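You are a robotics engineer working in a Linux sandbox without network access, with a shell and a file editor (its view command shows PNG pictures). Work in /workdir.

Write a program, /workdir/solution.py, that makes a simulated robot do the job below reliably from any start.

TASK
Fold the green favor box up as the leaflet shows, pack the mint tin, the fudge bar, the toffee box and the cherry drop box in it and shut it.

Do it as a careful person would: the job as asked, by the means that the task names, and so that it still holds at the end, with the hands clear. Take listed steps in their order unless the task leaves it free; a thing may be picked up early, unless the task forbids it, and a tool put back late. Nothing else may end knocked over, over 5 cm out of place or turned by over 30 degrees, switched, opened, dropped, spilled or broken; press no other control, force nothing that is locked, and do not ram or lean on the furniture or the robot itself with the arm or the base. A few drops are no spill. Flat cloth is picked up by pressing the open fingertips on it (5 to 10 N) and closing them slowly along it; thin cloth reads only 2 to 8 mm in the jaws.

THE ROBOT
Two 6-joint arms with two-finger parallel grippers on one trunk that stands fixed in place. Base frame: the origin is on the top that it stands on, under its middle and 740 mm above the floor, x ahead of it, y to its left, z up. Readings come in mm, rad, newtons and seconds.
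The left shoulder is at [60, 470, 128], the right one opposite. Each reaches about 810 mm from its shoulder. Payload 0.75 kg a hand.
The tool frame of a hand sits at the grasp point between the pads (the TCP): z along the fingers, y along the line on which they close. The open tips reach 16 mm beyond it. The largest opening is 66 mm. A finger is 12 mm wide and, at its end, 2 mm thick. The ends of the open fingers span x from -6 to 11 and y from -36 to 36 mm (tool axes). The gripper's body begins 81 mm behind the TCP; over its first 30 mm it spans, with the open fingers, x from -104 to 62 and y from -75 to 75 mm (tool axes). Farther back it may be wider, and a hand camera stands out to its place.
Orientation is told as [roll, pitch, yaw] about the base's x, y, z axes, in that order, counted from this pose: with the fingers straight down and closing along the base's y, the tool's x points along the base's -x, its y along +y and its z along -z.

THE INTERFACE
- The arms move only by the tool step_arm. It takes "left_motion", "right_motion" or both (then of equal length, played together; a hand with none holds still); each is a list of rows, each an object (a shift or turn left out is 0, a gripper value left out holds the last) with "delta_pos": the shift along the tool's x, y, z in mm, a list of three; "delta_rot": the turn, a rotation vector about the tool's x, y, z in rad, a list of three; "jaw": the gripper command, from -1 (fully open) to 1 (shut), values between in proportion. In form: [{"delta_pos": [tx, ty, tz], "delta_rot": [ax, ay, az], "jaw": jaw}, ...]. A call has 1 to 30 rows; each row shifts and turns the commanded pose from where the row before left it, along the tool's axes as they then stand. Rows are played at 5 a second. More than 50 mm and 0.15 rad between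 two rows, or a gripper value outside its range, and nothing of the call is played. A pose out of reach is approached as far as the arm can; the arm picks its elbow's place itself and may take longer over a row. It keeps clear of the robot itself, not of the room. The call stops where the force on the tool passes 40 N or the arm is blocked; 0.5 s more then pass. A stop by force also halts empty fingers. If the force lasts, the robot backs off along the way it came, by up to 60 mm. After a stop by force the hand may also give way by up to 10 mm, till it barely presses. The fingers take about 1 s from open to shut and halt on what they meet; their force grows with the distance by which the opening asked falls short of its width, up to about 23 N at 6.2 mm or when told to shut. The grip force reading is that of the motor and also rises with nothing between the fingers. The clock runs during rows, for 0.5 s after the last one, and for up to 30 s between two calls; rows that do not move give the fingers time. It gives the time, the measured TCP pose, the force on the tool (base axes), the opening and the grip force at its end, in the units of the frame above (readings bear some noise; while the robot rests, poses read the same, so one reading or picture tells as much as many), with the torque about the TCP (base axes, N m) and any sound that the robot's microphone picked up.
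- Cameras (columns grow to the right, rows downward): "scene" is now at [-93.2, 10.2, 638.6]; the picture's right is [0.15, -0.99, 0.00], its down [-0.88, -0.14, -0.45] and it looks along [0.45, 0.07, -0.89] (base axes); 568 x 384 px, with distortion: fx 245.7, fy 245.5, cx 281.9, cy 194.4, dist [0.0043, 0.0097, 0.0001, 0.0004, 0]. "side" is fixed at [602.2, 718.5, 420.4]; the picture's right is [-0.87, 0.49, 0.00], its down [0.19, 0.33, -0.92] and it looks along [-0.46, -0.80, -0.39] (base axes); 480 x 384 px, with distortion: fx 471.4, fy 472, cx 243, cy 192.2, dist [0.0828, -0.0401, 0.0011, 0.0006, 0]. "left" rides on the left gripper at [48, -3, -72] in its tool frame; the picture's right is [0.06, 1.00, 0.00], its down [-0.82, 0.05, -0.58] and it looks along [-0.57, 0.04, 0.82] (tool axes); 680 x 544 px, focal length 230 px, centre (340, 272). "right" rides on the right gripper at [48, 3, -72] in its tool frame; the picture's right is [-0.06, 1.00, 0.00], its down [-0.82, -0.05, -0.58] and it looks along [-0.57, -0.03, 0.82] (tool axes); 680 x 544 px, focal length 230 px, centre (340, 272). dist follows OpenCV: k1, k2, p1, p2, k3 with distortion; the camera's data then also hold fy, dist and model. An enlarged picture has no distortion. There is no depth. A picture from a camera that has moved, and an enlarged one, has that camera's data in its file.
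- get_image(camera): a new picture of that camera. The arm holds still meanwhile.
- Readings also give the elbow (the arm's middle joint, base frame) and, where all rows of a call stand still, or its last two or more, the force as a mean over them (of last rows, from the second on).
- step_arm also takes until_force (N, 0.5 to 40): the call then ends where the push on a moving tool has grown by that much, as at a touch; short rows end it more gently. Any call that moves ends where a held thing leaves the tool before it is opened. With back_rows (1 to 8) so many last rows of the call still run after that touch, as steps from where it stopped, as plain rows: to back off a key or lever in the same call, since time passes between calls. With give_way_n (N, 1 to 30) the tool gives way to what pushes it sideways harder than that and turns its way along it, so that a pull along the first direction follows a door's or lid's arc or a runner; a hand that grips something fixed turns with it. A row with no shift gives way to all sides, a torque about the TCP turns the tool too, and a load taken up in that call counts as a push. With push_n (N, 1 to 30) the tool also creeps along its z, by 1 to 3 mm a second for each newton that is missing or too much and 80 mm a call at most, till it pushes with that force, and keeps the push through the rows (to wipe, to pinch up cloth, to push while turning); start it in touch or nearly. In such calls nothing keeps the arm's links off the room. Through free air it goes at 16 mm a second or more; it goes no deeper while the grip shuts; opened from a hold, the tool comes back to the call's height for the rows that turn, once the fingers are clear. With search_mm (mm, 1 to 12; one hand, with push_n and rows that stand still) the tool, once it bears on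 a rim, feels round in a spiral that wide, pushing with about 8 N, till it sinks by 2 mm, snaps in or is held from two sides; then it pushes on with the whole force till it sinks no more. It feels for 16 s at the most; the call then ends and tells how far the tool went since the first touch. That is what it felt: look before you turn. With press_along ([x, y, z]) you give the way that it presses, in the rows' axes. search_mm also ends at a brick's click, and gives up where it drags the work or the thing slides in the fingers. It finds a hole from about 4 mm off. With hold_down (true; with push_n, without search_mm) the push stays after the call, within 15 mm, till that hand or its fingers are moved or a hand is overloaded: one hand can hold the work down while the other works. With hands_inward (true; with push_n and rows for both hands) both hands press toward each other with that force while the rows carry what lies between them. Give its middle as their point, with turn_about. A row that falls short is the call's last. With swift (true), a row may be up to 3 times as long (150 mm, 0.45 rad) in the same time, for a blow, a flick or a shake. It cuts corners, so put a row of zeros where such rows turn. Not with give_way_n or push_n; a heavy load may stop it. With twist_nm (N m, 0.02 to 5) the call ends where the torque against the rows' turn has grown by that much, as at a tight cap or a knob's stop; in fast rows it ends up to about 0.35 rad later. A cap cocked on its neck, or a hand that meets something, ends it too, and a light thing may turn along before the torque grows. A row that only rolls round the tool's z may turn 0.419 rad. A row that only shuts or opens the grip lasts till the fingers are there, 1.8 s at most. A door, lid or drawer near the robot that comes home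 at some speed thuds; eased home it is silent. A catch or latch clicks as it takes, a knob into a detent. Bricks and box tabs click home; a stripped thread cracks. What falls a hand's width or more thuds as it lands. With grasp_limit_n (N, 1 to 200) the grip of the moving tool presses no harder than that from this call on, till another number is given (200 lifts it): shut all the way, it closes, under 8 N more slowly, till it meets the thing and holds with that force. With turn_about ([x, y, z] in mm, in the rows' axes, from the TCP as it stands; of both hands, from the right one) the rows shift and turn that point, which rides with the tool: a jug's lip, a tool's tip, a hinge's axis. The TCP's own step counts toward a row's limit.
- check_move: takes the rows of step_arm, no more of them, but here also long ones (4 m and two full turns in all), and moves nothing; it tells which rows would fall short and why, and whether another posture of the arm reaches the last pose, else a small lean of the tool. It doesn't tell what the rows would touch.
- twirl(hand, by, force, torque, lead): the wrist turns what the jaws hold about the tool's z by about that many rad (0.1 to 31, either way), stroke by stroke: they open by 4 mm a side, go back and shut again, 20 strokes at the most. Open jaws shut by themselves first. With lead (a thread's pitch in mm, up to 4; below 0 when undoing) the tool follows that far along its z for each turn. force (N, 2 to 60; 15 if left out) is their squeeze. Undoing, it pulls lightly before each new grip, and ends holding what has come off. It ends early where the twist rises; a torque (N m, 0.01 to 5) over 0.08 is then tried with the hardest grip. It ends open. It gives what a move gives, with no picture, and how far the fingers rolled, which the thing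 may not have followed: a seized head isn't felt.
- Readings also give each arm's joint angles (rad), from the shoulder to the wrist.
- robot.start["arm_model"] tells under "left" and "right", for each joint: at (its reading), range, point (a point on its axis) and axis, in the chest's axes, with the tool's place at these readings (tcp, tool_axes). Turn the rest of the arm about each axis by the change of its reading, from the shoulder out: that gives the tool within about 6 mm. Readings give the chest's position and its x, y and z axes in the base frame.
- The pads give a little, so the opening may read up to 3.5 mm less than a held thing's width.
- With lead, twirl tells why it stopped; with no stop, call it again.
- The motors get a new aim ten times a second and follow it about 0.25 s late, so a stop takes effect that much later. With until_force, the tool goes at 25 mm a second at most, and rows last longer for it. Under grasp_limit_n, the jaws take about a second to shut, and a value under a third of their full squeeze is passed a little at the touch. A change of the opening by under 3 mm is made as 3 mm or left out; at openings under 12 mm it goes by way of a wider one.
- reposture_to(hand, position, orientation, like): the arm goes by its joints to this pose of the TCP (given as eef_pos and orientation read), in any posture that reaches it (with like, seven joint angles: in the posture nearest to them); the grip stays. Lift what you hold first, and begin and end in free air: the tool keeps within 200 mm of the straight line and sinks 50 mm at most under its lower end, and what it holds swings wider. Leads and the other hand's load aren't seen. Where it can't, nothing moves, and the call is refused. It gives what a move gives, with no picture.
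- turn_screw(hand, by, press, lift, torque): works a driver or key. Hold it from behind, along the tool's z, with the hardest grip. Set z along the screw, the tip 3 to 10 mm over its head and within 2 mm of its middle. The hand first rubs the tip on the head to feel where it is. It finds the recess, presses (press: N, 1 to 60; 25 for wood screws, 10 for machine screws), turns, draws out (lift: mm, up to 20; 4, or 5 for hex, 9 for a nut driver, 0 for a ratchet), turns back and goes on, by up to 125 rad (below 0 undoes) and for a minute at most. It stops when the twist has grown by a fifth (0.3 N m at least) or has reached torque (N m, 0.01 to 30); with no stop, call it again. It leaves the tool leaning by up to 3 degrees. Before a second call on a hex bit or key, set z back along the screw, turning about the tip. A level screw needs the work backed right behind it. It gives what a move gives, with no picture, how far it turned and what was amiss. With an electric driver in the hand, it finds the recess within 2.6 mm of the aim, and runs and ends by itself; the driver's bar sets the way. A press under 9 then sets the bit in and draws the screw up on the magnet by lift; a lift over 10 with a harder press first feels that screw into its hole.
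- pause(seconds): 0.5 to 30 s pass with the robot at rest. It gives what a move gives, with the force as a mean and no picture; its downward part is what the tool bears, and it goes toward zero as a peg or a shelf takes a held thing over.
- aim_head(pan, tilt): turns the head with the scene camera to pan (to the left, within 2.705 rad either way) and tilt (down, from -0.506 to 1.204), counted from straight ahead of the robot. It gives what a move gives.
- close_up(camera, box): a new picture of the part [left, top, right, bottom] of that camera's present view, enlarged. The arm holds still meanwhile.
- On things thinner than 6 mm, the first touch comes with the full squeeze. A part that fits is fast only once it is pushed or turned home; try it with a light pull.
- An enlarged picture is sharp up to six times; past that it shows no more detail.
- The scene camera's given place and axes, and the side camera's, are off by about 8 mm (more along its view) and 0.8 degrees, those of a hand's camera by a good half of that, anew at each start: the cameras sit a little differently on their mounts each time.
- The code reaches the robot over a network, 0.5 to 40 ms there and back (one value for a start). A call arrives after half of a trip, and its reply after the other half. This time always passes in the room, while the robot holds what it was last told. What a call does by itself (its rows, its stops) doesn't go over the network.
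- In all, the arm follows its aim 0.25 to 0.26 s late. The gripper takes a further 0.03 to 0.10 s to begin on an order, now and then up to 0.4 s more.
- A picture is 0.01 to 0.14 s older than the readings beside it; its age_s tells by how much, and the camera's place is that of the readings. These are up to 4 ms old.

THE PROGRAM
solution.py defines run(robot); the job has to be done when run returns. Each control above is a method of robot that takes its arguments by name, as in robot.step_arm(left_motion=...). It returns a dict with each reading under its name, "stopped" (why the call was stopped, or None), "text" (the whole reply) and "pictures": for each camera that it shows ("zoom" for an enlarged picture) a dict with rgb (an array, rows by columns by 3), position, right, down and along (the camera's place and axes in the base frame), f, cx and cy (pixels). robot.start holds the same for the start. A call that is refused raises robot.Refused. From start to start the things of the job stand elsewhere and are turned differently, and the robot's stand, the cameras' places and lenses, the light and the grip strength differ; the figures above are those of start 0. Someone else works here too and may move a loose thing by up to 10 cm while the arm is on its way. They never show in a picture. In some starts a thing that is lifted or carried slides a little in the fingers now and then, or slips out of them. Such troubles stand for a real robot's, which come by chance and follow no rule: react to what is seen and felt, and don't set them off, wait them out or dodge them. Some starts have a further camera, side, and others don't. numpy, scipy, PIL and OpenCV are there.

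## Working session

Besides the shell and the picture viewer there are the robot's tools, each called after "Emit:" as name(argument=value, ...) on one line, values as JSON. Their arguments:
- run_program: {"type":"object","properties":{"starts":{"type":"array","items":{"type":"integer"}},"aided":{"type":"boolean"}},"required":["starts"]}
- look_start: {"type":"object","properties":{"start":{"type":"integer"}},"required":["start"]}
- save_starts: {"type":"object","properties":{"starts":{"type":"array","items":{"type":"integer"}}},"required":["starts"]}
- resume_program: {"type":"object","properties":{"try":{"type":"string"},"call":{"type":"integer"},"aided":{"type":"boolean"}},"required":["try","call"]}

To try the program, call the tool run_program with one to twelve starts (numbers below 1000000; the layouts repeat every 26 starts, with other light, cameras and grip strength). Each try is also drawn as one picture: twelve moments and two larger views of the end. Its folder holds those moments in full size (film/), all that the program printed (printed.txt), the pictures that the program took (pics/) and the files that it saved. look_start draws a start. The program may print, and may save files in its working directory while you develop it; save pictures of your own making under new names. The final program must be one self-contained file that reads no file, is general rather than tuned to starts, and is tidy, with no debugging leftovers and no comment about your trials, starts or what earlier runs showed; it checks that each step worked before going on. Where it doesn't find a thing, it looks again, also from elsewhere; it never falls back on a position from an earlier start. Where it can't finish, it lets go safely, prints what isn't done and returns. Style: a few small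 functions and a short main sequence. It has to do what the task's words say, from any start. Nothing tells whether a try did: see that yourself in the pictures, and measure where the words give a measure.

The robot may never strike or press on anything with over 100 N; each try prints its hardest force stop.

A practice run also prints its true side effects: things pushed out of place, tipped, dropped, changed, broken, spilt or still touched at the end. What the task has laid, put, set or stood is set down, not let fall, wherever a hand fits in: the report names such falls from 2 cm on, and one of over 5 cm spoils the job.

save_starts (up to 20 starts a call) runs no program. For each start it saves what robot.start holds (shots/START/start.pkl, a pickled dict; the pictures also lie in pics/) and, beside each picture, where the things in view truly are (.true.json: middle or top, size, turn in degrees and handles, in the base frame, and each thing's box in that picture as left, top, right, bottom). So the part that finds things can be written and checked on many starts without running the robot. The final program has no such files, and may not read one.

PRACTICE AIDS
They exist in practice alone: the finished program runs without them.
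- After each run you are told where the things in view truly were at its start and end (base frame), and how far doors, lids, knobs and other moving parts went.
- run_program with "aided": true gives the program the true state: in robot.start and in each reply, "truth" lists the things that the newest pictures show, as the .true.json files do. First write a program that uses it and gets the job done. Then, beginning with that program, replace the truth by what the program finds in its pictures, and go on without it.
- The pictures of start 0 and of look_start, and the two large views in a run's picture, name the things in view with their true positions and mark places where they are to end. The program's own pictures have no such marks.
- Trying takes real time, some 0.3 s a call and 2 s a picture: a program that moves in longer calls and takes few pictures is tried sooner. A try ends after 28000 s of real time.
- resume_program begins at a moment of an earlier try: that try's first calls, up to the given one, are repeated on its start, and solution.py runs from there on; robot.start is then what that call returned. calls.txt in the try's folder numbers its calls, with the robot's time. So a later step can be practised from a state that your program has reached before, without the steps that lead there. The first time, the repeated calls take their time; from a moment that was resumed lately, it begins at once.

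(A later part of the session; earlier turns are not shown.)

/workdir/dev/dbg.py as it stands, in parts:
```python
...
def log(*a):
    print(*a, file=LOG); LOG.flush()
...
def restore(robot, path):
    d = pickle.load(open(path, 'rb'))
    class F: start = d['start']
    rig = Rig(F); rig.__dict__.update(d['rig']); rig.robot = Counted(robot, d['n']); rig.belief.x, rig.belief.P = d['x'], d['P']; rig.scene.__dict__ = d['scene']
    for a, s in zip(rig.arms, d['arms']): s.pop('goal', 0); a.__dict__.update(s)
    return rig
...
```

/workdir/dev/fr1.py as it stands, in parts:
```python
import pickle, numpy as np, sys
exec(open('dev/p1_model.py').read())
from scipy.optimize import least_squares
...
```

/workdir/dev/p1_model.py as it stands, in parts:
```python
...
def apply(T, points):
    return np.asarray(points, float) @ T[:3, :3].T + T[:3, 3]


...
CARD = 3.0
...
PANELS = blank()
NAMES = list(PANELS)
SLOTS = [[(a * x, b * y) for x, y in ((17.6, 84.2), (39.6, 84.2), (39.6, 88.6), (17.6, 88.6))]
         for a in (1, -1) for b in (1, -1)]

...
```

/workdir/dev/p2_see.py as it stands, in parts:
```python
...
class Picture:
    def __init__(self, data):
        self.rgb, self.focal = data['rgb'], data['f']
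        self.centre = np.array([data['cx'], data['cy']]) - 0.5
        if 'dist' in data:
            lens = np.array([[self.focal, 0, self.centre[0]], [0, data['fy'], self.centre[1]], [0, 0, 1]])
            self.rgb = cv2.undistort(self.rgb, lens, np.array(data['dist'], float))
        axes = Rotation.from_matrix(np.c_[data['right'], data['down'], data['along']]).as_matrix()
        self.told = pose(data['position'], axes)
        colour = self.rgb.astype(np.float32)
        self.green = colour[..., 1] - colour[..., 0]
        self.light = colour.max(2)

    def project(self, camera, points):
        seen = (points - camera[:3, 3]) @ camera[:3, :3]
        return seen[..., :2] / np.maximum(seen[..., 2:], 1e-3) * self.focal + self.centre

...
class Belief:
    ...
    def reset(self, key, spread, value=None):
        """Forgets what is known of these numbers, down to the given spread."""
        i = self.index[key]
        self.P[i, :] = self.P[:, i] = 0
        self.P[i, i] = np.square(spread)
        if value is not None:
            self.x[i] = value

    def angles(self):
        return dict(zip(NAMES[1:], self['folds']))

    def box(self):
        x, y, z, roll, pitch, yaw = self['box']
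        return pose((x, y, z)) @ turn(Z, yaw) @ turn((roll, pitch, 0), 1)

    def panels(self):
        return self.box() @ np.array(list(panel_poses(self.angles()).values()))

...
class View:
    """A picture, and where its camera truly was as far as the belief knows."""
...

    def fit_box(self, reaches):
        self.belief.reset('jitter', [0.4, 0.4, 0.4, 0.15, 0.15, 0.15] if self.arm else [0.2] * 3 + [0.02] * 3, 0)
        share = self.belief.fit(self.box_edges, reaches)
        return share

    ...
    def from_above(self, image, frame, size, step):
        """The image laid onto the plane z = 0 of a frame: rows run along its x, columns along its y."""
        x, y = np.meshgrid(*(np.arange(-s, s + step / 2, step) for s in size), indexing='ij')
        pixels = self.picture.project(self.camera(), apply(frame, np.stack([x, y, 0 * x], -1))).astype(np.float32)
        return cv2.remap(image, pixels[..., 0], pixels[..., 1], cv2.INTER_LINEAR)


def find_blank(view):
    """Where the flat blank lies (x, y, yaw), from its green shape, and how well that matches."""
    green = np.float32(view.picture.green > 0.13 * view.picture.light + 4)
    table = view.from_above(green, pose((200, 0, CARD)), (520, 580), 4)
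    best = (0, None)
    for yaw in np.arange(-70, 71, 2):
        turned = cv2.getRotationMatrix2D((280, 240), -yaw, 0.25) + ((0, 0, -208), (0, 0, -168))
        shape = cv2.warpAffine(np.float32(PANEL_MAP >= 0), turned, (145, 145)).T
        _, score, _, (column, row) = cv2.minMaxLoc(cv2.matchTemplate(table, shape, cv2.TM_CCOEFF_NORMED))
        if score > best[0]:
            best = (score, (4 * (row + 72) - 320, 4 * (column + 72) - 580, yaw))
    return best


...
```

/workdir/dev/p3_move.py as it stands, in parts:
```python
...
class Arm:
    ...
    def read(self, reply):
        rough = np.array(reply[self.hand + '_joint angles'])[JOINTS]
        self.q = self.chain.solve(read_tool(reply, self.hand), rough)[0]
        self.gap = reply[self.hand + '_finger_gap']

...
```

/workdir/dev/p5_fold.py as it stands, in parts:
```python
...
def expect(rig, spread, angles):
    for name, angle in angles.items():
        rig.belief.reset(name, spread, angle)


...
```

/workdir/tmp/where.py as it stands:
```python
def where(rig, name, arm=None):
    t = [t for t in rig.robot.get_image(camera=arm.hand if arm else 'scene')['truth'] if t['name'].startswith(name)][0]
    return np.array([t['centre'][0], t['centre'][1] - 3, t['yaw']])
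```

```bash
cd /workdir; cat > dev/lg.sh <<'E'
#!/bin/bash
# usage: lg.sh RUN START [from-regex]
cd /workdir; f=runs/$(printf %03d $1)_start$2/log.txt
sed -n "/${3:-.}/,\$p" $f | grep -v '^check\|^cal\|^  survey' | sed -E 's/ (leafl)=[-0-9,]+//g' | cut -c1-${W:-230}
E
chmod +x dev/lg.sh; dev/lg.sh 51 0 'CKPT clear'; dev/lg.sh 51 4 'CKPT clear'; dev/lg.sh 51 20 'CKPT clear'
```

```text
CKPT clear call 139 t 154.9
look 0.65 [301.3   6.1   0.   -0.   -0.    6.3] {}
look 0.69 [309.7   2.1   0.   -0.   -0.    4.2] {}
look 0.68 [314.3  -0.9   0.    0.   -0.    2.4] {}
look 0.62 [315.1  -1.1   0.    0.   -0.    2. ] {}
Traceback (most recent call last):
  File "solution.py", line 1359, in run
    try: experiment(robot)
         ~~~~~~~~~~^^^^^^^
  File "solution.py", line 1440, in experiment
    go(fresh(robot))
    ~~^^^^^^^^^^^^^^
  File "solution.py", line 1438, in go
    f(); full(rig, '## ' + f.__name__); log('   ALL', {k: int(round(v)) for k, v in LAST.items() if np.ndim(v) == 0 and abs(v) > 2}); ckpt(rig, f.__name__)
    ~^^
  File "solution.py", line 1420, in front
    def front(): square_up(rig, rig.edge - OVERHANG, 0); raise_front(rig); look(rig)
                 ~~~~~~~~~^^^^^^^^^^^^^^^^^^^^^^^^^^^^^
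  File "solution.py", line 778, in square_up
    drag(rig, rig.arms, x, y)
    ~~~~^^^^^^^^^^^^^^^^^^^^^
  File "solution.py", line 771, in drag
    raise Failed('the box does not slide into place')
<run_path>.Failed: the box does not slide into place

CKPT clear call 90 t 93.2
look 0.11 [257.8  -1.2  -0.   -0.    0.   -0.7] {}
 call last):
  File "solution.py", line 1359, in run
    try: experiment(robot)
         ~~~~~~~~~~^^^^^^^
  File "solution.py", line 1440, in experiment
    go(fresh(robot))
    ~~^^^^^^^^^^^^^^
  File "solution.py", line 1438, in go
    f(); full(rig, '## ' + f.__name__); log('   ALL', {k: int(round(v)) for k, v in LAST.items() if np.ndim(v) == 0 and abs(v) > 2}); ckpt(rig, f.__name__)
    ~^^
  File "solution.py", line 1420, in front
    def front(): square_up(rig, rig.edge - OVERHANG, 0); raise_front(rig); look(rig)
                 ~~~~~~~~~^^^^^^^^^^^^^^^^^^^^^^^^^^^^^
  File "solution.py", line 778, in square_up
    drag(rig, rig.arms, x, y)
    ~~~~^^^^^^^^^^^^^^^^^^^^^
  File "solution.py", line 770, in drag
    look(rig, 8, 4)
    ~~~~^^^^^^^^^^^
  File "solution.py", line 750, in look
    raise Failed('the box is not as expected')
<run_path>.Failed: the box is not as expected

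CKPT clear call 62 t 59.4
look 0.71 [216.    0.7   0.    0.   -0.   -4.6] {}
look 0.68 [225.2   0.4   0.   -0.   -0.   -2. ] {}
look 0.72 [225.9   0.3   0.   -0.   -0.   -1.6] {}
look 0.72 [226.5  -0.7   0.   -0.   -0.   -1.3] {}
over     L -37,3,5 e-1,2,2 F0,-4,17 g66 R 23,-34,28 e13,1,14 F11,-4,18 g0 | box=217,-1,2,-3,0 front=143 front ear-=-15 front ear+=-15
look 0.76 [224.3  -0.3   0.   -0.   -0.   -2.5] {'front': 90, 'front ear+': -23, 'front ear-': -23}
## front | front ear-=-22 front ear+=-22
   ALL {'front': 143, 'front ear-': -22, 'front ear+': -22}
CKPT front call 89 t 115.9
gripped  L 54,32,27 e0,0,-3 F0,3,5 g2 | front=90
look 0.47 [ 225.7    3.1    0.    -0.     0.  -179.6] {'front': 90, 'front ear+': -23, 'front ear-': -23}
## turned | box=218,4,2,-180,0
   ALL {'front': 90, 'front ear-': -22, 'front ear+': -22}
CKPT turned call 100 t 139.2
80       L 14,41,4 e0,1,0 F1,-2,14 g66 R -75,96,116 e-1,-2,1 F8,7,-7 g2 | box=219,3,2,-182,0 front=86 back=76 lid=4
110      L 15,41,4 e1,1,0 F0,1,15 g66 R -50,96,118 e0,-2,6 F10,-1,3 g4 | wing+=-3 back=94 lid=-6
137      L 15,41,4 e1,1,0 F0,0,14 g66 R -29,95,102 e2,-3,4 F4,-1,11 g2 | back=134 lid=-56
over     L 15,41,4 e1,1,0 F0,-1,13 g66 R -19,95,90 e-3,-3,0 F4,6,25 g2 | back=149 back ear+=-33 lid=-71
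waited   L 14,41,4 e0,1,0 F1,-4,14 g65 R -12,97,80 e4,-1,-10 F0,11,19 g2 | box=220,1,2,-182,0 back ear+=-78 back=161 lid=-80
open     L 14,41,4 e0,1,0 F0,-3,15 g66 R -78,97,106 e-2,-1,1 F-3,-2,2 g50 | back ear+=-45 back=92 lid=-44
out      L 14,41,4 e0,1,0 F0,-1,14 g66 R -91,156,102 e1,-2,-1 F6,3,-4 g50 |
look 0.65 [ 226.6    1.1    0.    -0.     0.  -181.7] {'front': 90, 'back': 90, 'lid': -38, 'front ear+': -23, 'back ear+': -25, 'front ear-': -23, 'back ear-': -26}
## back  | back ear-=-45
   ALL {'front': 86, 'front ear-': -22, 'front ear+': -22, 'back': 92, 'lid': -44, 'wing+': -3, 'back ear+': -45, 'back ear-': -45}
CKPT back call 130 t 195.2
held     L 55,-50,26 e-1,-2,-2 F2,-6,0 g2 | box=220,3,2,-182,0
slid     L 55,-50,26 e0,-2,-2 F-2,5,5 g2 | box=223,2,2,-182,0 back=90
  CLOSE {('r', 'wing+'): (5, 'f+', '20/24')}
back ear+ L 55,-49,26 e-1,-1,-2 F-1,3,6 g2 R -33,54,19 e-1,-3,1 F-2,-3,1 g0 | front=88 back=86
rest     L 55,-49,26 e-1,-1,-2 F-1,2,6 g2 R -21,127,83 e-1,-1,0 F0,0,-5 g0 |
front ear+ L 54,-49,26 e-2,-1,-2 F-2,1,5 g2 R 30,53,19 e-2,-4,1 F-1,-4,2 g0 | box=225,2,2,-181,0 front ear+=164
rest     L 54,-49,26 e-2,-1,-2 F-1,1,7 g2 R 17,120,84 e-1,-1,-2 F0,0,-5 g0 | front ear+=96 wing+=-1
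let go   L 58,-67,96 e0,-1,0 F0,0,-4 g40 R 17,120,86 e-1,-1,-1 F0,2,-4 g0 |
held     L 57,-66,98 e-1,0,3 F1,0,-2 g40 R 54,48,26 e-1,0,-2 F2,6,0 g2 | box=223,1,2,-182,0
  CLOSE {('l', 'wing-'): (-4, 'f-', '9/12')}
back ear- L -32,-56,19 e0,1,1 F-2,4,1 g0 R 56,49,28 e0,1,0 F1,3,0 g2 | box=221,1,2,-182,1 back=80
rest     L -21,-127,85 e-1,1,2 F-2,0,-5 g0 R 56,49,28 e0,1,0 F0,3,1 g2 |
front ear- L 30,-55,18 e-2,2,0 F0,4,2 g0 R 55,49,29 e0,1,1 F0,1,-3 g2 | front ear-=155
rest     L 18,-121,88 e-1,0,1 F-1,0,-4 g0 R 56,49,30 e0,1,2 F0,2,-1 g2 | front ear-=90
ear      L -31,-92,25 e-1,-2,-2 F-2,1,2 g0 R 55,48,31 e0,0,3 F0,2,-1 g2 | box=222,1,4,-182,2 front=85
upright  L -24,-93,19 e1,-3,-3 F1,-1,4 g0 R 55,48,31 e0,0,3 F1,1,-1 g2 |
righted  L 5,-90,86 e0,0,1 F1,-1,-5 g40 R 55,48,31 e0,0,3 F2,1,0 g2 |
## ears  L 5,-90,86 e0,0,1 F1,-1,-5 g40 R 55,48,31 e0,0,3 F2,1,0 g2 |
   ALL {'front': 85, 'front ear-': 90, 'front ear+': 96, 'back': 80, 'lid': -44, 'back ear+': -45, 'back ear-': -45}
CKPT ears call 197 t 295.9
lifted   L 12,-222,7 e0,0,0 F1,-1,-2 g0 R 54,52,43 e-1,1,-3 F2,7,-2 g2 | box=223,-1,17,-182,6 front=83
up       L 11,-101,73 e-1,0,1 F-2,5,1 g48 R 55,49,26 e0,1,-2 F-1,-6,6 g2 | box=222,0,2,-182,0 inner-=8 top-=10 front=87 outer-=89 back ear-=-52
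down     L 10,-73,40 e-2,1,3 F-3,6,2 g48 R 55,49,26 e0,1,-2 F0,-6,5 g2 | top-=97 inner-=10 outer-=90
gap 44   L 11,-72,22 e-1,2,3 F-2,5,1 g44 R 55,49,26 e0,1,-2 F0,-5,6 g2 | inner-=35 top-=99
gap 40   L 11,-77,7 e-1,-1,-1 F1,-4,4 g38 R 55,49,26 e0,1,-2 F0,-4,4 g2 | inner-=50
gap 30   L 12,-82,6 e0,-1,-1 F2,-10,-3 g29 R 56,48,27 e0,0,-1 F0,-3,2 g2 | box=221,2,2,-182,0 inner-=61 outer-=89
STOP stopped in row 1 (left hand): the held thing left the tool; the commanded pose is now the measured one
gap 22   L 11,-85,8 e-1,0,1 F-2,6,-3 g20 R 56,47,27 e0,0,0 F0,-1,-1 g2 | inner-=86 top-=81
STOP stopped in row 1 (left hand): the held thing left the tool; the commanded pose is now the measured one
gap 16   L 11,-87,7 e-1,0,0 F2,-4,-2 g15 R 56,47,27 e0,0,0 F1,0,0 g2 | inner-=100 top-=73 back=79
STOP stopped in row 1 (left hand): the held thing left the tool; the commanded pose is now the measured one
gap 11   L 11,-89,7 e-1,1,0 F-2,7,0 g12 R 56,48,27 e0,0,0 F0,0,1 g2 | top-=80 back ear-=-50
  SOUND ['heard: click, click']
shut     L 11,-90,7 e-1,0,0 F-4,7,0 g8 R 56,48,26 e0,0,0 F0,1,0 g2 |
## one   L 11,-89,7 e-1,0,0 F-2,4,1 g8 R 58,65,93 e-2,0,-1 F-1,0,-5 g40 |
   ALL {'front': 87, 'front ear-': 90, 'front ear+': 96, 'back': 79, 'lid': -44, 'back ear+': -45, 'back ear-': -50, 'inner-': 100, 'top-': 80, 'outer-': 89}
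CKPT one call 249 t 337.5
lifted   L 12,-91,10 e0,-1,-2 F3,-7,-2 g8 R 11,222,7 e-1,0,0 F0,-1,-4 g0 | box=221,3,13,-182,5
up       L 11,-92,6 e-1,-3,-1 F-2,7,4 g8 R 13,102,72 e1,0,-1 F-3,-7,0 g48 | box=222,4,3,-182,1 top+=7 inner+=6 outer+=90 back ear+=-48
down     L 11,-92,5 e-1,-2,-2 F0,6,4 g8 R 12,72,39 e0,-1,2 F-3,-6,2 g48 | top+=99 inner+=12 back ear+=-50
gap 44   L 11,-92,5 e-1,-2,-2 F-1,5,5 g8 R 12,72,21 e0,-2,2 F-2,-5,1 g44 | inner+=38 front ear+=94
gap 40   L 11,-91,6 e-1,-2,-1 F-1,2,4 g8 R 13,75,7 e1,-1,-1 F0,2,4 g40 | inner+=49 back ear+=-51
gap 30   L 12,-90,6 e0,0,-1 F-2,4,3 g8 R 14,80,5 e2,-1,-2 F0,5,-3 g31 | box=220,2,2,-182,0 inner+=60 front ear+=89 back ear+=-48
STOP stopped in row 1 (right hand): the held thing left the tool; the commanded pose is now the measured one
gap 22   L 13,-89,6 e0,0,0 F0,-2,1 g8 R 11,84,8 e-1,-1,1 F1,5,-2 g23 | inner+=85 top+=81
STOP stopped in row 1 (right hand): the held thing left the tool; the commanded pose is now the measured one
gap 16   L 13,-89,6 e0,0,0 F1,1,0 g8 R 12,87,7 e0,0,0 F-2,-7,0 g15 | inner+=101 top+=72
STOP stopped in row 1 (right hand): the held thing left the tool; the commanded pose is now the measured one
gap 11   L 13,-89,6 e0,0,0 F0,-1,0 g8 R 12,89,7 e0,0,0 F0,1,-4 g11 | top+=79
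shut     L 13,-89,6 e0,0,0 F0,0,2 g8 R 11,89,7 e-1,0,0 F0,0,0 g8 |
look 0.42 [ 229.3   -1.2    0.    -0.     0.  -180.9] {'front': 86, 'back': 83, 'lid': -39, 'front ear+': 88, 'back ear+': 88, 'outer+': 90, 'top+': 81, 'inner+': 98, 'front ear-': 88, 'back ear-': 88, 'outer-': 89, 'top-': 81, 'i
## two   | top+=80 inner+=99 inner-=98
   ALL {'front': 87, 'front ear-': 90, 'front ear+': 89, 'back': 79, 'lid': -44, 'back ear+': -48, 'back ear-': -50, 'inner-': 98, 'top-': 80, 'outer-': 89, 'top+': 80, 'inner+': 99, 'outer+': 90}
CKPT two call 302 t 378.4
  hover fudge 0.88 [ 253.2 -418.6   91.4] err [11.2  0.4  0.4]
gripped  R -31,418,6 e-1,1,0 F-2,1,0 g33 |
  in hand fudge 0.79 [232.1 -42.2  98.6] err [ 1.1 -0.2 10.6]
along -0.16919635562540167
down     R -8,39,10 e0,0,1 F1,1,2 g33 | fudge=229,-40,14,88
shoved   R -17,39,10 e-1,0,1 F-4,-8,0 g0 | box=225,0,1,-179,0 fudge=261,-40,11,91
packed   |
  draw cherr 0.96 [138.8 337.4  18.7] err [ 4.8 -2.6  0.7]
pressed 5 L 95,-336,17 e1,-1,1 F-1,1,26 g18 |
drawn    L 68,-299,17 e1,-2,1 F-7,10,20 g18 | cherr=160,303,8,-162
  hover cherr 0.97 [167.3 298.9  18.4] err [ 5.3 -2.1  0.4]
gripped  L 67,-300,5 e1,-1,-1 F3,-4,-1 g35 |
  in hand cherr 0.8 [235.7  41.4  89.4] err [ 6.7 -1.6  0.4]
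along 0.2008865355498677
down     L -7,-42,8 e0,-1,-1 F0,-2,2 g35 | cherr=231,43,13,-91
  SOUND ['heard: click, click']
shoved   L -13,-42,9 e1,0,0 F-4,8,0 g0 | cherr=260,43,11,-90
packed   |
  hover mint  0.95 [ 131.9 -287.1  168.6] err [ 9.9 -1.1  0.6]
gripped  R 93,287,7 e0,-1,1 F0,2,0 g39 |
  in hand mint  0.95 [219.1 -37.8  88.8] err [7.1 0.2 0.8]
along 0.20084088312973822
down     R 8,37,12 e0,1,-1 F0,2,2 g39 | mint =213,-39,14,-92
packed   | box=223,-1,2,-181,0 mint =211,-39,12,-92 fudge=258,-41,12,89 cherr=258,41,12,-91
  hover toffe 0.98 [  7.3 227.8 157.5] err [ 5.3 -3.2  0.5]
gripped  L 225,-225,7 e0,0,1 F0,-2,1 g41 |
  in hand toffe 0 None err 
along 0
down     L 8,-41,12 e0,-2,-1 F1,-2,3 g41 | toffe=215,41,13,88
packed   | box=225,0,2,-181,0 fudge=260,-41,12,89 cherr=261,42,12,-91 top-=81
look 0.56 [ 234.9   -0.6    0.     0.     0.  -180.9] {'front': 86, 'back': 82, 'lid': -45, 'tuck': -5, 'front ear+': 88, 'back ear+': 88, 'outer+': 90, 'top+': 81, 'inner+': 98, 'front ear-': 88, 'back ear-': 88, 'outer-': 89, 't
## packed |
   ALL {'front': 87, 'front ear-': 90, 'front ear+': 89, 'back': 79, 'lid': -44, 'back ear+': -48, 'back ear-': -50, 'inner-': 98, 'top-': 81, 'outer-': 89, 'top+': 80, 'inner+': 99, 'outer+': 90}
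CKPT packed call 440 t 526.3
took     R -109,101,92 e1,1,1 F4,3,0 g2 | wing+=0 lid=-40
took     L -162,-47,132 e-1,1,0 F-3,3,2 g2 R -108,102,93 e1,2,2 F4,2,0 g2 | mint =211,-38,13,-94
tuck     L -123,-48,132 e1,0,2 F1,-2,6 g2 R -107,101,94 e3,1,2 F3,2,-5 g2 | box=223,-1,3,-181,1 fudge=258,-42,13,89 cherr=259,41,12,-91 tuck flap=110
let go   R -108,102,95 e2,2,3 F1,1,-4 g2 | tuck flap=55
took     L -109,-99,93 e0,1,2 F4,-2,-1 g2 R -107,102,96 e2,2,4 F2,1,-2 g2 | mint =211,-40,14,-93
wing-    L -98,-74,107 e1,1,2 F-5,7,-1 g2 R -107,101,96 e2,1,5 F1,2,-3 g2 | fudge=258,-43,15,88 cherr=260,40,14,-92 wing+=-1 wing-=112
wing+    L -99,-92,104 e1,-1,0 F3,-6,-2 g2 R -98,72,106 e1,-3,1 F-6,-8,-1 g2 | box=223,1,2,-181,0 mint =211,-37,12,-92 fudge=259,-39,12,89 toffe=214,43,12,88 cherr=259,43,12,-91 wing+=111 wing-=59
forward  L -31,-91,112 e2,0,1 F0,-1,7 g2 R -31,90,110 e2,-1,0 F2,3,7 g2 | wing+=59 lid=23
## flaps L -31,-91,112 e2,0,1 F0,-1,7 g2 R -31,90,110 e2,-1,0 F2,3,7 g2 |
   ALL {'front': 87, 'front ear-': 90, 'front ear+': 89, 'back': 79, 'lid': 23, 'wing+': 59, 'back ear+': -48, 'back ear-': -50, 'inner-': 98, 'top-': 81, 'outer-': 89, 'top+': 80, 'inner+': 99, 'outer+': 90, 'tuck flap': 55, 'win
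CKPT flaps call 483 t 587.8
let go   L -31,-91,111 e2,0,1 F-1,0,9 g2 R 21,119,142 e-1,1,-2 F0,7,-2 g24 | wing+=55
over     L -31,-92,111 e2,-1,1 F-1,0,9 g2 R -38,80,128 e0,-1,0 F0,0,-4 g61 |
in 50    L -31,-92,111 e2,-1,1 F-1,1,8 g2 R -35,75,122 e0,1,-4 F7,4,-2 g48 | wing+=64
let go   L 21,-120,145 e-1,-3,0 F0,-6,-1 g24 R -35,74,123 e0,0,-4 F8,3,-2 g48 | wing-=56
over     L -39,-82,127 e0,-1,-1 F7,-4,-2 g61 R -34,74,124 e1,0,-2 F4,2,-1 g48 |
in 50    L -36,-76,123 e-1,-1,-3 F8,-4,-3 g48 R -34,74,125 e1,0,-2 F4,2,-2 g48 | wing-=66
V        L -36,-76,123 e-1,-1,-3 F8,-4,-3 g48 R -34,74,125 e1,0,-2 F4,2,-2 g48 |
in 45    L -35,-73,123 e-1,-3,-3 F7,-2,-2 g43 R -35,72,122 e-1,2,-5 F6,2,-3 g43 | box=218,2,2,-181,0 mint =206,-36,12,-92 fudge=254,-39,12,89 toffe=209,44,12,88 cherr=254,44,12,-91 wing+=78 wing-=81 lid=21
in 40    L -35,-69,124 e-1,-3,-2 F6,-1,-2 g39 R -35,68,122 e-2,2,-4 F8,2,-3 g38 | wing+=95 wing-=100
wings    L 4,-70,91 e0,-3,-4 F6,-3,0 g39 R 3,68,92 e-1,2,-4 F6,4,0 g37 | box=215,-1,2,-182,0 mint =201,-39,12,-94 fudge=249,-43,12,88 toffe=206,41,12,87 cherr=251,40,12,-92 wing+=104 wing-=90 lid=51
CKPT wings call 520 t 623.8
## wings L 4,-70,91 e0,-3,-4 F6,-3,0 g39 R 3,68,92 e-1,2,-4 F6,4,0 g37 |
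   ALL {'front': 87, 'front ear-': 90, 'front ear+': 89, 'back': 79, 'lid': 51, 'wing+': 104, 'back ear+': -48, 'back ear-': -50, 'inner-': 98, 'top-': 81, 'outer-': 89, 'top+': 80, 'inner+': 99, 'outer+': 90, 'tuck flap': 55, 'wi
CKPT wings call 522 t 623.8
in 46    L 2,-73,97 e-1,-2,-1 F-4,3,0 g44 R 3,68,91 e-1,2,-4 F6,4,0 g37 | wing-=87
let go   L -25,-118,145 e0,-1,2 F0,-1,-4 g44 R 4,68,91 e0,2,-4 F5,4,0 g37 | back ear+=-57 back=82
over     L 17,1,123 e1,1,0 F-4,7,-1 g60 R 4,68,92 e0,2,-4 F3,2,0 g37 |
in 53    L 17,0,119 e1,0,2 F4,-8,3 g52 R 5,68,91 e1,2,-5 F4,2,-2 g39 | toffe=206,43,12,87 cherr=251,42,12,-92 wing+=98 tuck flap=60
in 46    L 17,-1,119 e1,-1,2 F4,-6,2 g52 R 1,72,96 e-1,1,-1 F-5,-3,0 g45 | box=214,1,2,-182,0 mint =200,-37,12,-94 fudge=248,-41,12,88 wing+=87 lid=53
let go   L 17,-1,119 e1,-1,2 F3,-6,1 g52 R -25,117,142 e0,0,-1 F0,1,-4 g45 | front=90
  CLOSE {('r', 'hand'): (0, 'cam', '3/8')}
stop     L 18,-1,120 e1,-1,2 F3,-4,1 g52 R -61,5,39 e1,0,-3 F8,9,-1 g50 | back ear-=-58
CKPT stop call 548 t 643.4
in 72    L 14,-3,115 e-1,-3,1 F2,-8,4 g48 R -61,5,39 e1,0,-3 F6,9,-1 g50 | box=221,2,2,-183,0 mint =206,-36,12,-95 fudge=254,-41,12,87 toffe=213,44,12,86 cherr=257,43,12,-93 tuck flap=76 lid=56
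in 88    L 15,-2,113 e2,-2,3 F1,-6,5 g43 R -61,5,39 e1,0,-3 F7,7,-2 g50 | box=223,1,2,-183,0 mint =209,-37,12,-94 fudge=257,-41,12,87 toffe=216,44,12,86 cherr=260,43,12,-93 tuck flap=83 lid=57
in 100   L 15,-2,112 e4,-2,5 F-2,-5,6 g39 R -62,5,40 e0,0,-2 F8,8,-1 g50 | tuck flap=94
in 110   L 14,-1,112 e6,-1,5 F-3,-6,6 g36 R -63,6,40 e-1,1,-2 F8,6,-1 g50 | box=225,0,2,-183,0 mint =211,-38,12,-94 fudge=259,-42,12,87 toffe=218,43,12,86 cherr=262,42,12,-93 tuck flap=103
in 120   L 13,-1,110 e7,-1,5 F-4,-4,6 g32 R -65,6,40 e-3,1,-2 F8,5,-2 g50 | box=227,0,2,-183,0 mint =213,-39,12,-94 tuck flap=112 lid=59
tuck     L 13,-1,110 e7,-1,5 F-4,-4,6 g32 R -65,6,40 e-3,1,-2 F8,5,-2 g50 |
in       L 20,-4,78 e2,-4,-2 F-3,-2,4 g30 R -66,7,40 e-4,2,-2 F8,7,-2 g50 | fudge=261,-42,12,87 toffe=221,45,12,86 cherr=265,43,12,-93 tuck flap=123 lid=73
CKPT in call 568 t 652.7
shut     L 28,-3,69 e-1,-3,0 F5,-7,3 g30 R -75,4,42 e-1,-1,0 F-7,-9,-1 g50 | fudge=260,-44,12,87 toffe=220,43,12,86 cherr=263,42,12,-93 lid=92 tuck flap=86 wing-=88 wing+=88
waited   L 29,-3,69 e0,-3,0 F5,-6,1 g30 R -75,4,42 e-1,-1,0 F-6,-6,0 g50 |
off      L 30,-2,141 e1,-2,1 F0,1,-3 g30 R -76,6,112 e-2,1,0 F0,0,-4 g50 |
  CLOSE {('l', 'tuck'): (11, 'f+', '0/12'), ('l', 'hand'): (3, 'd405', '0/12'), ('r', 'hand'): (-1, 'rail', '0/12')}
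## done  |
   ALL {'front': 90, 'front ear-': 90, 'front ear+': 89, 'back': 82, 'lid': 92, 'wing+': 88, 'back ear+': -57, 'back ear-': -58, 'inner-': 98, 'top-': 81, 'outer-': 89, 'top+': 80, 'inner+': 99, 'outer+': 90, 'tuck flap': 86, 'win
CKPT done call 582 t 687.4
```

View /workdir/runs/051_start20/film.png

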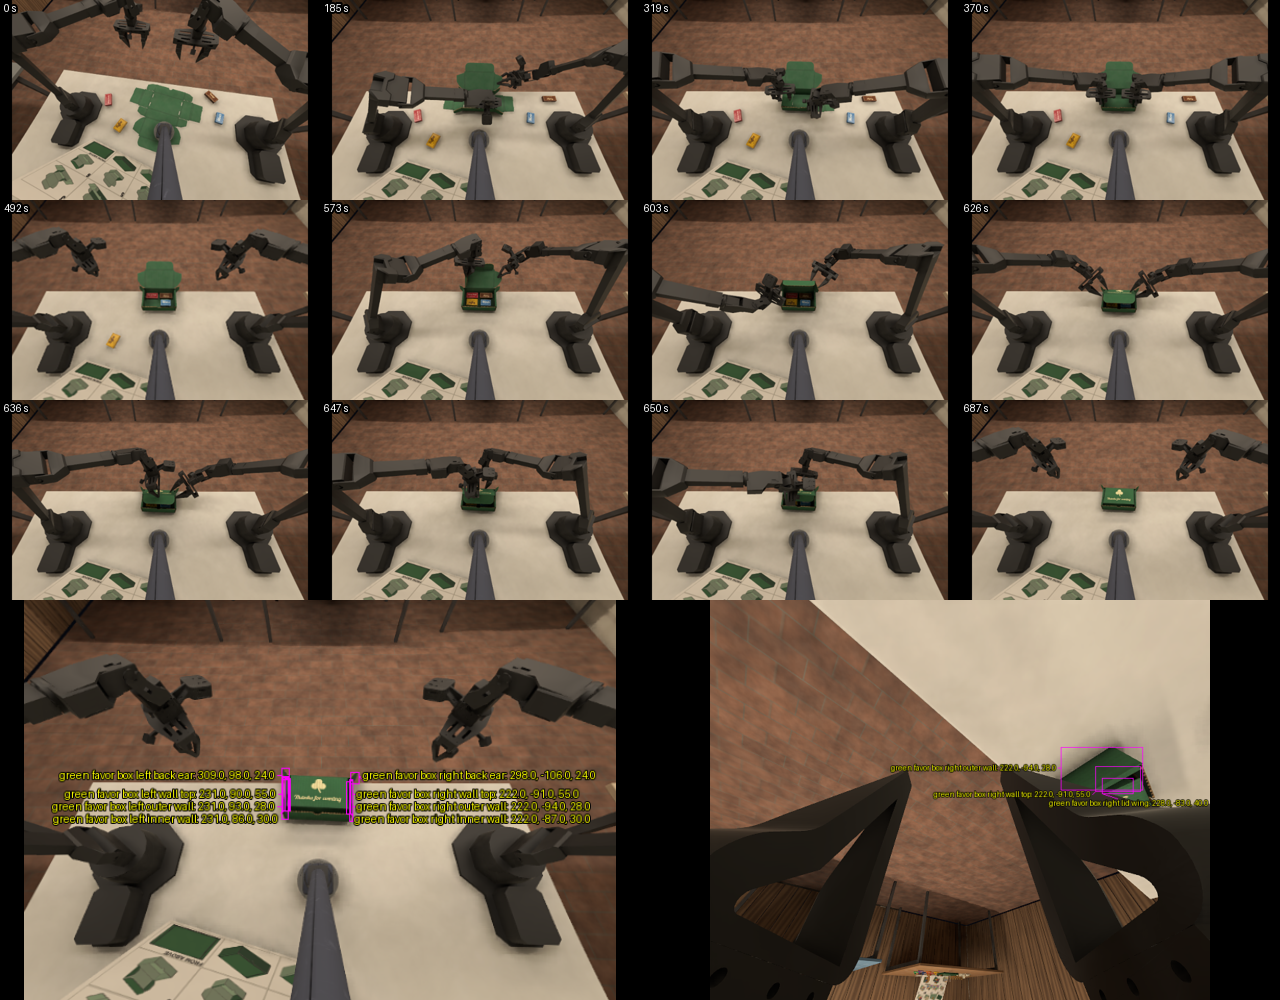

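```bash
cd /workdir; ls runs/051_start20 | head -30; ls runs/051_start20/pics | wc -l; ls runs/051_start20/pics | sed -n 100,112p; du -sh runs; df -h . | tail -1; python3 - <<'E'
import pickle, numpy as np
np.set_printoptions(precision=1,suppress=True,linewidth=200)
for s in (4,0):
    T=pickle.load(open(f'/workdir/runs/051_start{s}/trace.pkl','rb'))
    for t in T[-8 if s==4 else -14:]: print(s,t['hand'],t['t'],t['n'],t['tip'][:3,3],t['F'],np.degrees(t['aim']-t['q']))
E
```

```text
calls.txt
ck_back.pkl
ck_cal.pkl
ck_clear.pkl
ck_done.pkl
ck_ears.pkl
ck_flaps.pkl
ck_front.pkl
ck_in.pkl
ck_one.pkl
ck_packed.pkl
ck_stop.pkl
ck_turned.pkl
ck_two.pkl
ck_wings.pkl
film
film.png
log.txt
pics
printed.txt
snaps.png
solution.py
trace.pkl
438
141_scene.png
143_side.json
143_side.png
144_scene.json
144_scene.png
148_zoom.json
148_zoom.png
149_side.json
149_side.png
150_scene.json
150_scene.png
164_side.json
164_side.png
1.2G	runs
/dev/vda        252G  2.7G   79G   4% /
4 left 98.3 3 [181.8  67.4   9. ] [1.3, -1.9, 3.0] [-0.1  0.  -0.2  1.   0.3 -0.6]
4 right 98.3 3 [141.5 -71.    9. ] [-0.4, 1.3, 2.5] [-0.4 -0.1 -0.2  2.7 -0.4 -2.2]
4 left 99.1 1 [182.   65.8   3.4] [0.8, 2.2, 8.9] [-0.1  0.2 -0.   0.8  0.2 -0.5]
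4 right 99.1 1 [141.9 -69.4   3.6] [-1.7, -3.5, 10.5] [-0.2  0.2 -0.1  2.1 -0.1 -1.8]
4 left 100.0 2 [182.   65.6   3.1] [0.0, -0.4, 10.5] [-0.1  0.1 -0.1  0.4  0.3 -0.2]
4 right 100.0 2 [141.7 -69.2   3.4] [-0.6, 4.5, 8.9] [-0.2  0.1 -0.3  2.5  0.2 -2.1]
4 left 103.0 12 [249.9  71.1   3.6] [-8.8, 9.0, 12.7] [-0.1  0.3 -0.2  0.2 -0.2 -0.2]
4 right 103.0 12 [247.2 -69.5   3.9] [-8.2, -8.3, 13.1] [-0.5  0.3 -0.2  0.  -0.3 -0.1]
0 left 159.6 3 [203.2  97.2   9.4] [0.5, -0.6, 2.8] [-0.1  0.1 -0.2  2.5 -0.  -1.7]
0 right 159.6 3 [225.7 -44.4  10.7] [1.0, 1.1, 3.4] [-0.   0.  -0.1 -0.1 -0.1  0.3]
0 left 160.4 1 [202.8  95.7   3.2] [-0.2, 1.4, 6.7] [-0.   0.2 -0.2  1.3 -0.1 -0.4]
0 right 160.4 1 [226.1 -44.6   3.5] [1.0, -1.4, 5.5] [-0.1  0.2  0.   0.7 -0.2 -0.4]
0 left 161.3 2 [202.7  95.5   2.8] [2.4, -0.1, 10.2] [-0.2  0.2 -0.2  2.1  0.2 -1.9]
0 right 161.3 2 [226.1 -44.4   3.1] [1.8, -0.8, 12.3] [-0.1  0.2 -0.2  0.1  0.2  0.1]
0 left 164.3 12 [302.7  71.8   2.8] [-6.8, 5.0, 6.2] [-0.3  0.2 -0.   1.9 -0.7 -1.7]
0 right 164.3 12 [303.6 -68.9   3.8] [-6.2, -2.9, 5.2] [-0.3  0.1  0.   0.  -0.2  0.2]
0 left 165.8 4 [323.9  64.3   2.7] [-7.3, 5.1, 7.3] [-0.2  0.3 -0.3  0.8 -0.7 -0.6]
0 right 165.8 4 [309.4 -74.1   3.8] [-1.6, 3.2, 7.9] [-0.4  0.   0.  -0.5 -0.2  0. ]
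0 left 167.3 4 [335.   60.    2.8] [-8.2, 6.1, 7.3] [-0.3  0.2 -0.1  1.  -0.7 -0.9]
0 right 167.3 4 [311.7 -78.2   4. ] [4.9, 6.0, 0.3] [-0.1  0.1  0.   0.  -0.3 -0. ]
0 left 168.9 4 [338.8  59.4   2.7] [-8.1, 4.3, 7.5] [-0.3  0.2 -0.1  0.8 -0.8 -0.4]
0 right 168.9 4 [311.5 -78.8   3.9] [5.5, 4.8, 1.4] [ 0.2  0.1 -0.  -0.3 -0.5  0.5]
```

```bash
cd /workdir; python3 - <<'E'
p='dev/p2_see.py'; s=open(p).read()
s=s.replace('''    def fit_box(self, reaches):''','''    def search_box(self):
        """Steps each loose number of the box to where its shape covers the most green and the least ground."""
        belief, picture, camera = self.belief, self.picture, self.camera()
        evidence = np.where(picture.card, 1, -1 * (picture.light > 75))
        per_area = (picture.focal / np.linalg.norm(camera[:3, 3] - belief.box()[:3, 3])) ** 2
        start, spread = belief.x.copy(), np.sqrt(np.diag(belief.P))

        def cover(i, value):
            belief.x[i] = value
            shape = np.zeros(evidence.shape, np.uint8)
            for T, outline in zip(belief.panels(), OUTLINES):
                cv2.fillPoly(shape, [np.int32(16 * picture.project(camera, apply(T, outline)))], 1, shift=4)
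            return (evidence * shape).sum() / per_area - 25 * ((value - start[i]) / spread[i]) ** 2

        loose = [i for i in np.r_[belief.index['box'], belief.index['folds']] if spread[i] > 3]
        for reach in (3, 2, 1, 0.5):
            for i in loose:
                belief.x[i] = max(belief.x[i] + spread[i] * np.linspace(-reach, reach, 13), key=lambda v: cover(i, v))
        belief.P[loose, loose] = 9

    def fit_box(self, reaches):''')
s=s.replace('''        self.light = colour.max(2)
''','''        self.light = colour.max(2)
        self.card = self.green > 0.13 * self.light + 4
''')
s=s.replace('''    green = np.float32(view.picture.green > 0.13 * view.picture.light + 4)
    table = view.from_above(green, pose''','''    table = view.from_above(np.float32(view.picture.card), pose''')
open(p,'w').write(s)
p='dev/p1_model.py'; s=open(p).read()
s=s.replace("NAMES = list(PANELS)\n","NAMES = list(PANELS)\nOUTLINES = [[(x, y, CARD / 2) for x, y in panel[3]] for panel in PANELS.values()]\n")
open(p,'w').write(s)
E
cat runs/051_start20/pics/148_zoom.json | head -c 600; echo; grep -n "close_up" runs/051_start20/calls.txt | cut -c1-60 | head -40; grep -n close_up runs/051_start4/calls.txt | tail -1 | cut -c1-80; head -30 dev/dry.py
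```

```text
{"position": [-92.1, 0.1, 638.9], "right": [0.0014, -1.0, 0.0], "down": [-0.8909, -0.0013, -0.4542], "along": [0.4542, 0.0006, -0.8909], "f": 789.5, "cx": 290.0, "cy": 280.1, "age_s": 0.033}
22:22 25.3 s close_up
29:29 28.1 s close_up
30:30 28.2 s close_up
59:59 59.5 s close_up
60:60 59.6 s close_up
68:68 68.3 s close_up
70:70 69.8 s close_up
72:72 71.2 s close_up
79:79 82.9 s close_up
87:87 115.9 s close_up
98:98 139.2 s close_up
128:128 195.2 s close_up
300:300 378.4 s close_up
303:303 378.6 s close_up
304:304 378.6 s close_up
337:337 412.7 s close_up
353:353 425.5 s close_up
383:383 460.3 s close_up
384:384 460.4 s close_up
411:411 491.8 s close_up
438:438 526.3 s close_up
510:510 617.3 s close_up
511:511 617.3 s close_up
519:519 623.8 s close_up
520:520 623.8 s close_up
547:547 643.4 s close_up
548:548 643.4 s close_up
564:564 650.2 s close_up
565:565 650.3 s close_up
567:567 652.8 s close_up
568:568 652.8 s close_up
577:577 663.7 s close_up
578:578 663.7 s close_up
96:96 103.1 s close_up
# dry run: a fake robot that follows commands exactly; checks reach, joint limits and the clearance of swings
import pickle, sys, numpy as np, glob
src=''.join(open(f).read() for f in sorted(glob.glob('/workdir/dev/p[0-9]_*.py'))+['/workdir/dev/dbg.py'])
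import os; os.chdir('/workdir/tmp')
__name__='__main__'
exec(src)
class Fake:
    class Refused(Exception): pass
    def __init__(s, start): s.start=start; s.rig=None; s.t=0
    def rep(s, dt=0):
        s.t+=dt; r={'stopped':None,'text':'','time_s':s.t}
        for a in s.rig.arms:
            T=a.chain.forward(a.aim); r[a.hand+'_eef_pos']=T[:3,3]; r[a.hand+'_orientation']=Rotation.from_matrix(T[:3,:3]@np.diag([-1.,1,-1])).as_euler('xyz')
            r[a.hand+'_joint angles']=np.insert(a.aim,2,0); r[a.hand+'_finger_gap']=GAP[a.hand]; r[a.hand+'_force']=[0,0,0]
        return r
    def step_arm(s, **k):
        for h in HANDS:
            for r in k.get(h+'_motion',[]):
                if 'jaw' in r: GAP[h]=max(2,(1-r['jaw'])*33)
                if np.linalg.norm(r.get('delta_pos',0))>50 or np.linalg.norm(r.get('delta_rot',0))>0.15: print('ROW TOO LONG',h,r)
        return s.rep(0.5+0.2*len([v for kk,v in k.items() if 'motion' in kk][0]))
    def pause(s, seconds): return s.rep(seconds)
    def check_move(s, **k): return {'text':'ok'}
GAP={'left':66,'right':66}
def look(*a,**k): return 1
def snap(rig, tag='', *a, **k): state(rig,tag)
full=snap
VERBOSE=True
def state(rig, tag=''):
    if VERBOSE: print(f'{tag:10s} t{rig.reply["time_s"]:.0f}', *[f"{a.hand[0]} q{np.round(np.degrees(a.aim)).astype(int)}" for a in rig.arms])
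```

```bash
cd /workdir; cat > dev/off.py <<'E'
# offline: restore a checkpoint and load pictures of a run
import pickle, sys, json, numpy as np, glob, os
src=''.join(open(f).read() for f in sorted(glob.glob('/workdir/dev/p[0-9]_*.py'))+['/workdir/dev/dbg.py'])
os.chdir('/workdir/tmp')
__name__='__main__'
exec(src)
def pic(run, name):
    d=json.load(open(f'/workdir/runs/{run}/pics/{name}.json')); d['rgb']=cv2.imread(f'/workdir/runs/{run}/pics/{name}.png')[...,::-1].copy(); return d
def load(run, ck):
    class R:
        start=None; Refused=Exception
    return restore(R, f'/workdir/runs/{run}/ck_{ck}.pkl')
def show(rig): print(rig.belief['box'], {k: round(v) for k, v in rig.belief.angles().items() if abs(v) > 1})
def sheet(ims, w=420, n=3):
    ims=[cv2.resize((255*(im/255.)**.7).astype(np.uint8),(w,int(w*im.shape[0]/im.shape[1])),interpolation=cv2.INTER_AREA) for im in ims]; h=max(i.shape[0] for i in ims)
    ims=[np.pad(i,((0,h-i.shape[0]),(0,0),(0,0))) for i in ims]; n=min(n,len(ims)); ims+= [0*ims[0]]*(-len(ims)%n)
    cv2.imwrite('/workdir/tmp/v.png', np.vstack([np.hstack(ims[i:i+n]) for i in range(0,len(ims),n)]))
def big(view):
    im = view.picture.rgb[..., ::-1].copy()
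    for u, v in view.outline()[1](): cv2.circle(im,(int(u+.5),int(v+.5)),1,(0,0,255),-1)
    return im
exec(sys.stdin.read())
E
python3 dev/off.py <<'E'
ims=[]
rig=load('051_start4','clear'); rig.belief.reset('box',[15,15,.01,.01,.01,8],[262,0,0,0,0,0])
v=View(rig.belief,pic('051_start4','096_zoom')); t=time.time(); v.search_box(); print(time.time()-t); show(rig); print(v.fit_box((8,4,2))); show(rig); ims.append(big(v))
rig=load('051_start20','back'); rig.belief.reset('box',[8,8,.01,.01,.01,4]); expect(rig,8,{'back':88,'lid':-42}); expect(rig,15,{'back ear+':-25,'back ear-':-25})
v=View(rig.belief,pic('051_start20','128_zoom')); t=time.time(); v.search_box(); print(time.time()-t); show(rig); print(v.fit_box((8,4,2))); show(rig); ims.append(big(v))
rig=load('051_start20','two'); rig.belief.reset('box',[8,8,.01,.01,.01,4]); expect(rig,50,{n:88 for n in NAMES if 'ear' in n})
v=View(rig.belief,pic('051_start20','300_zoom')); t=time.time(); v.search_box(); print(time.time()-t); show(rig); print(v.fit_box((8,4,2))); show(rig); ims.append(big(v))
sheet(ims,500)
E
```

```text
Traceback (most recent call last):
  File "/workdir/dev/off.py", line 22, in <module>
    exec(sys.stdin.read())
    ~~~~^^^^^^^^^^^^^^^^^^
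  File "<string>", line 3, in <module>
  File "/workdir/dev/off.py", line 8, in pic
    d=json.load(open(f'/workdir/runs/{run}/pics/{name}.json')); d['rgb']=cv2.imread(f'/workdir/runs/{run}/pics/{name}.png')[...,::-1].copy(); return d
                ~~~~^^^^^^^^^^^^^^^^^^^^^^^^^^^^^^^^^^^^^^^^^
FileNotFoundError: [Errno 2] No such file or directory: '/workdir/runs/051_start4/pics/096_zoom.json'
```

View /workdir/tmp/v.png

```text
The path /workdir/tmp/v.png does not exist. Please provide a valid path.
```

```bash
cd /workdir; ls runs/051_start4/pics | tail -4; ls runs/051_start20/pics | grep zoom.png | tr '\n' ' '; tail -3 runs/051_start20/calls.txt | cut -c1-200;  tail -3 runs/051_start4/calls.txt | cut -c1-200
```

```text
103_scene.json
103_scene.png
110_zoom.json
110_zoom.png
025_zoom.png 032_zoom.png 033_zoom.png 067_zoom.png 068_zoom.png 077_zoom.png 079_zoom.png 082_zoom.png 090_zoom.png 101_zoom.png 115_zoom.png 148_zoom.png 323_zoom.png 326_zoom.png 327_zoom.png 361_zoom.png 378_zoom.png 409_zoom.png 410_zoom.png 439_zoom.png 467_zoom.png 539_zoom.png 540_zoom.png 548_zoom.png 549_zoom.png 576_zoom.png 577_zoom.png 593_zoom.png 594_zoom.png 596_zoom.png 597_zoom.png 606_zoom.png 607_zoom.png 580 687.4 s pause
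581 687.4 s get_image
582 687.4 s get_image
94 100.0 s step_arm
95 103.0 s step_arm
96 103.1 s close_up
```

```bash
cd /workdir; python3 dev/off.py <<'E'
ims=[]
rig=load('051_start4','clear'); rig.belief.reset('box',[15,15,.01,.01,.01,8],[262,0,0,0,0,0])
v=View(rig.belief,pic('051_start4','110_zoom')); t=time.time(); v.search_box(); print(time.time()-t); show(rig); print(v.fit_box((8,4,2))); show(rig); ims.append(big(v))
rig=load('051_start20','back'); rig.belief.reset('box',[8,8,.01,.01,.01,4]); expect(rig,8,{'back':88,'lid':-42}); expect(rig,15,{'back ear+':-25,'back ear-':-25})
v=View(rig.belief,pic('051_start20','148_zoom')); t=time.time(); v.search_box(); print(time.time()-t); show(rig); print(v.fit_box((8,4,2))); show(rig); ims.append(big(v))
rig=load('051_start20','two'); rig.belief.reset('box',[8,8,.01,.01,.01,4]); expect(rig,50,{n:88 for n in NAMES if 'ear' in n})
v=View(rig.belief,pic('051_start20','323_zoom')); t=time.time(); v.search_box(); print(time.time()-t); show(rig); print(v.fit_box((8,4,2))); show(rig); ims.append(big(v))
sheet(ims,500)
E
```

```text
0.10058450698852539
[243.2  -3.8   0.    0.    0.  -12. ] {}
0.7096774193548387
[242.8  -3.5   0.   -0.   -0.  -11.7] {}
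0.237929105758667
[ 226.6    1.1    0.    -0.     0.  -181.7] {'front': 90, 'back': 92, 'lid': -43, 'front ear+': -23, 'back ear+': -44, 'front ear-': -23, 'back ear-': -45}
0.6517647058823529
[ 226.5    1.1    0.    -0.     0.  -181.7] {'front': 90, 'back': 91, 'lid': -41, 'front ear+': -23, 'back ear+': -45, 'front ear-': -23, 'back ear-': -45}
0.2319939136505127
[ 227.9    0.2    0.    -0.     0.  -180.2] {'front': 86, 'back': 83, 'lid': -39, 'front ear+': 88, 'back ear+': 84, 'outer+': 90, 'top+': 81, 'inner+': 98, 'front ear-': 88, 'back ear-': -54, 'outer-': 89, 'top-': 81, 'inner-': 98}
0.38996138996138996
[ 229.     0.8    0.     0.     0.  -180.6] {'front': 86, 'back': 83, 'lid': -39, 'front ear+': 88, 'back ear+': 84, 'outer+': 89, 'top+': 81, 'inner+': 98, 'front ear-': 88, 'back ear-': -53, 'outer-': 89, 'top-': 81, 'inner-': 98}
```

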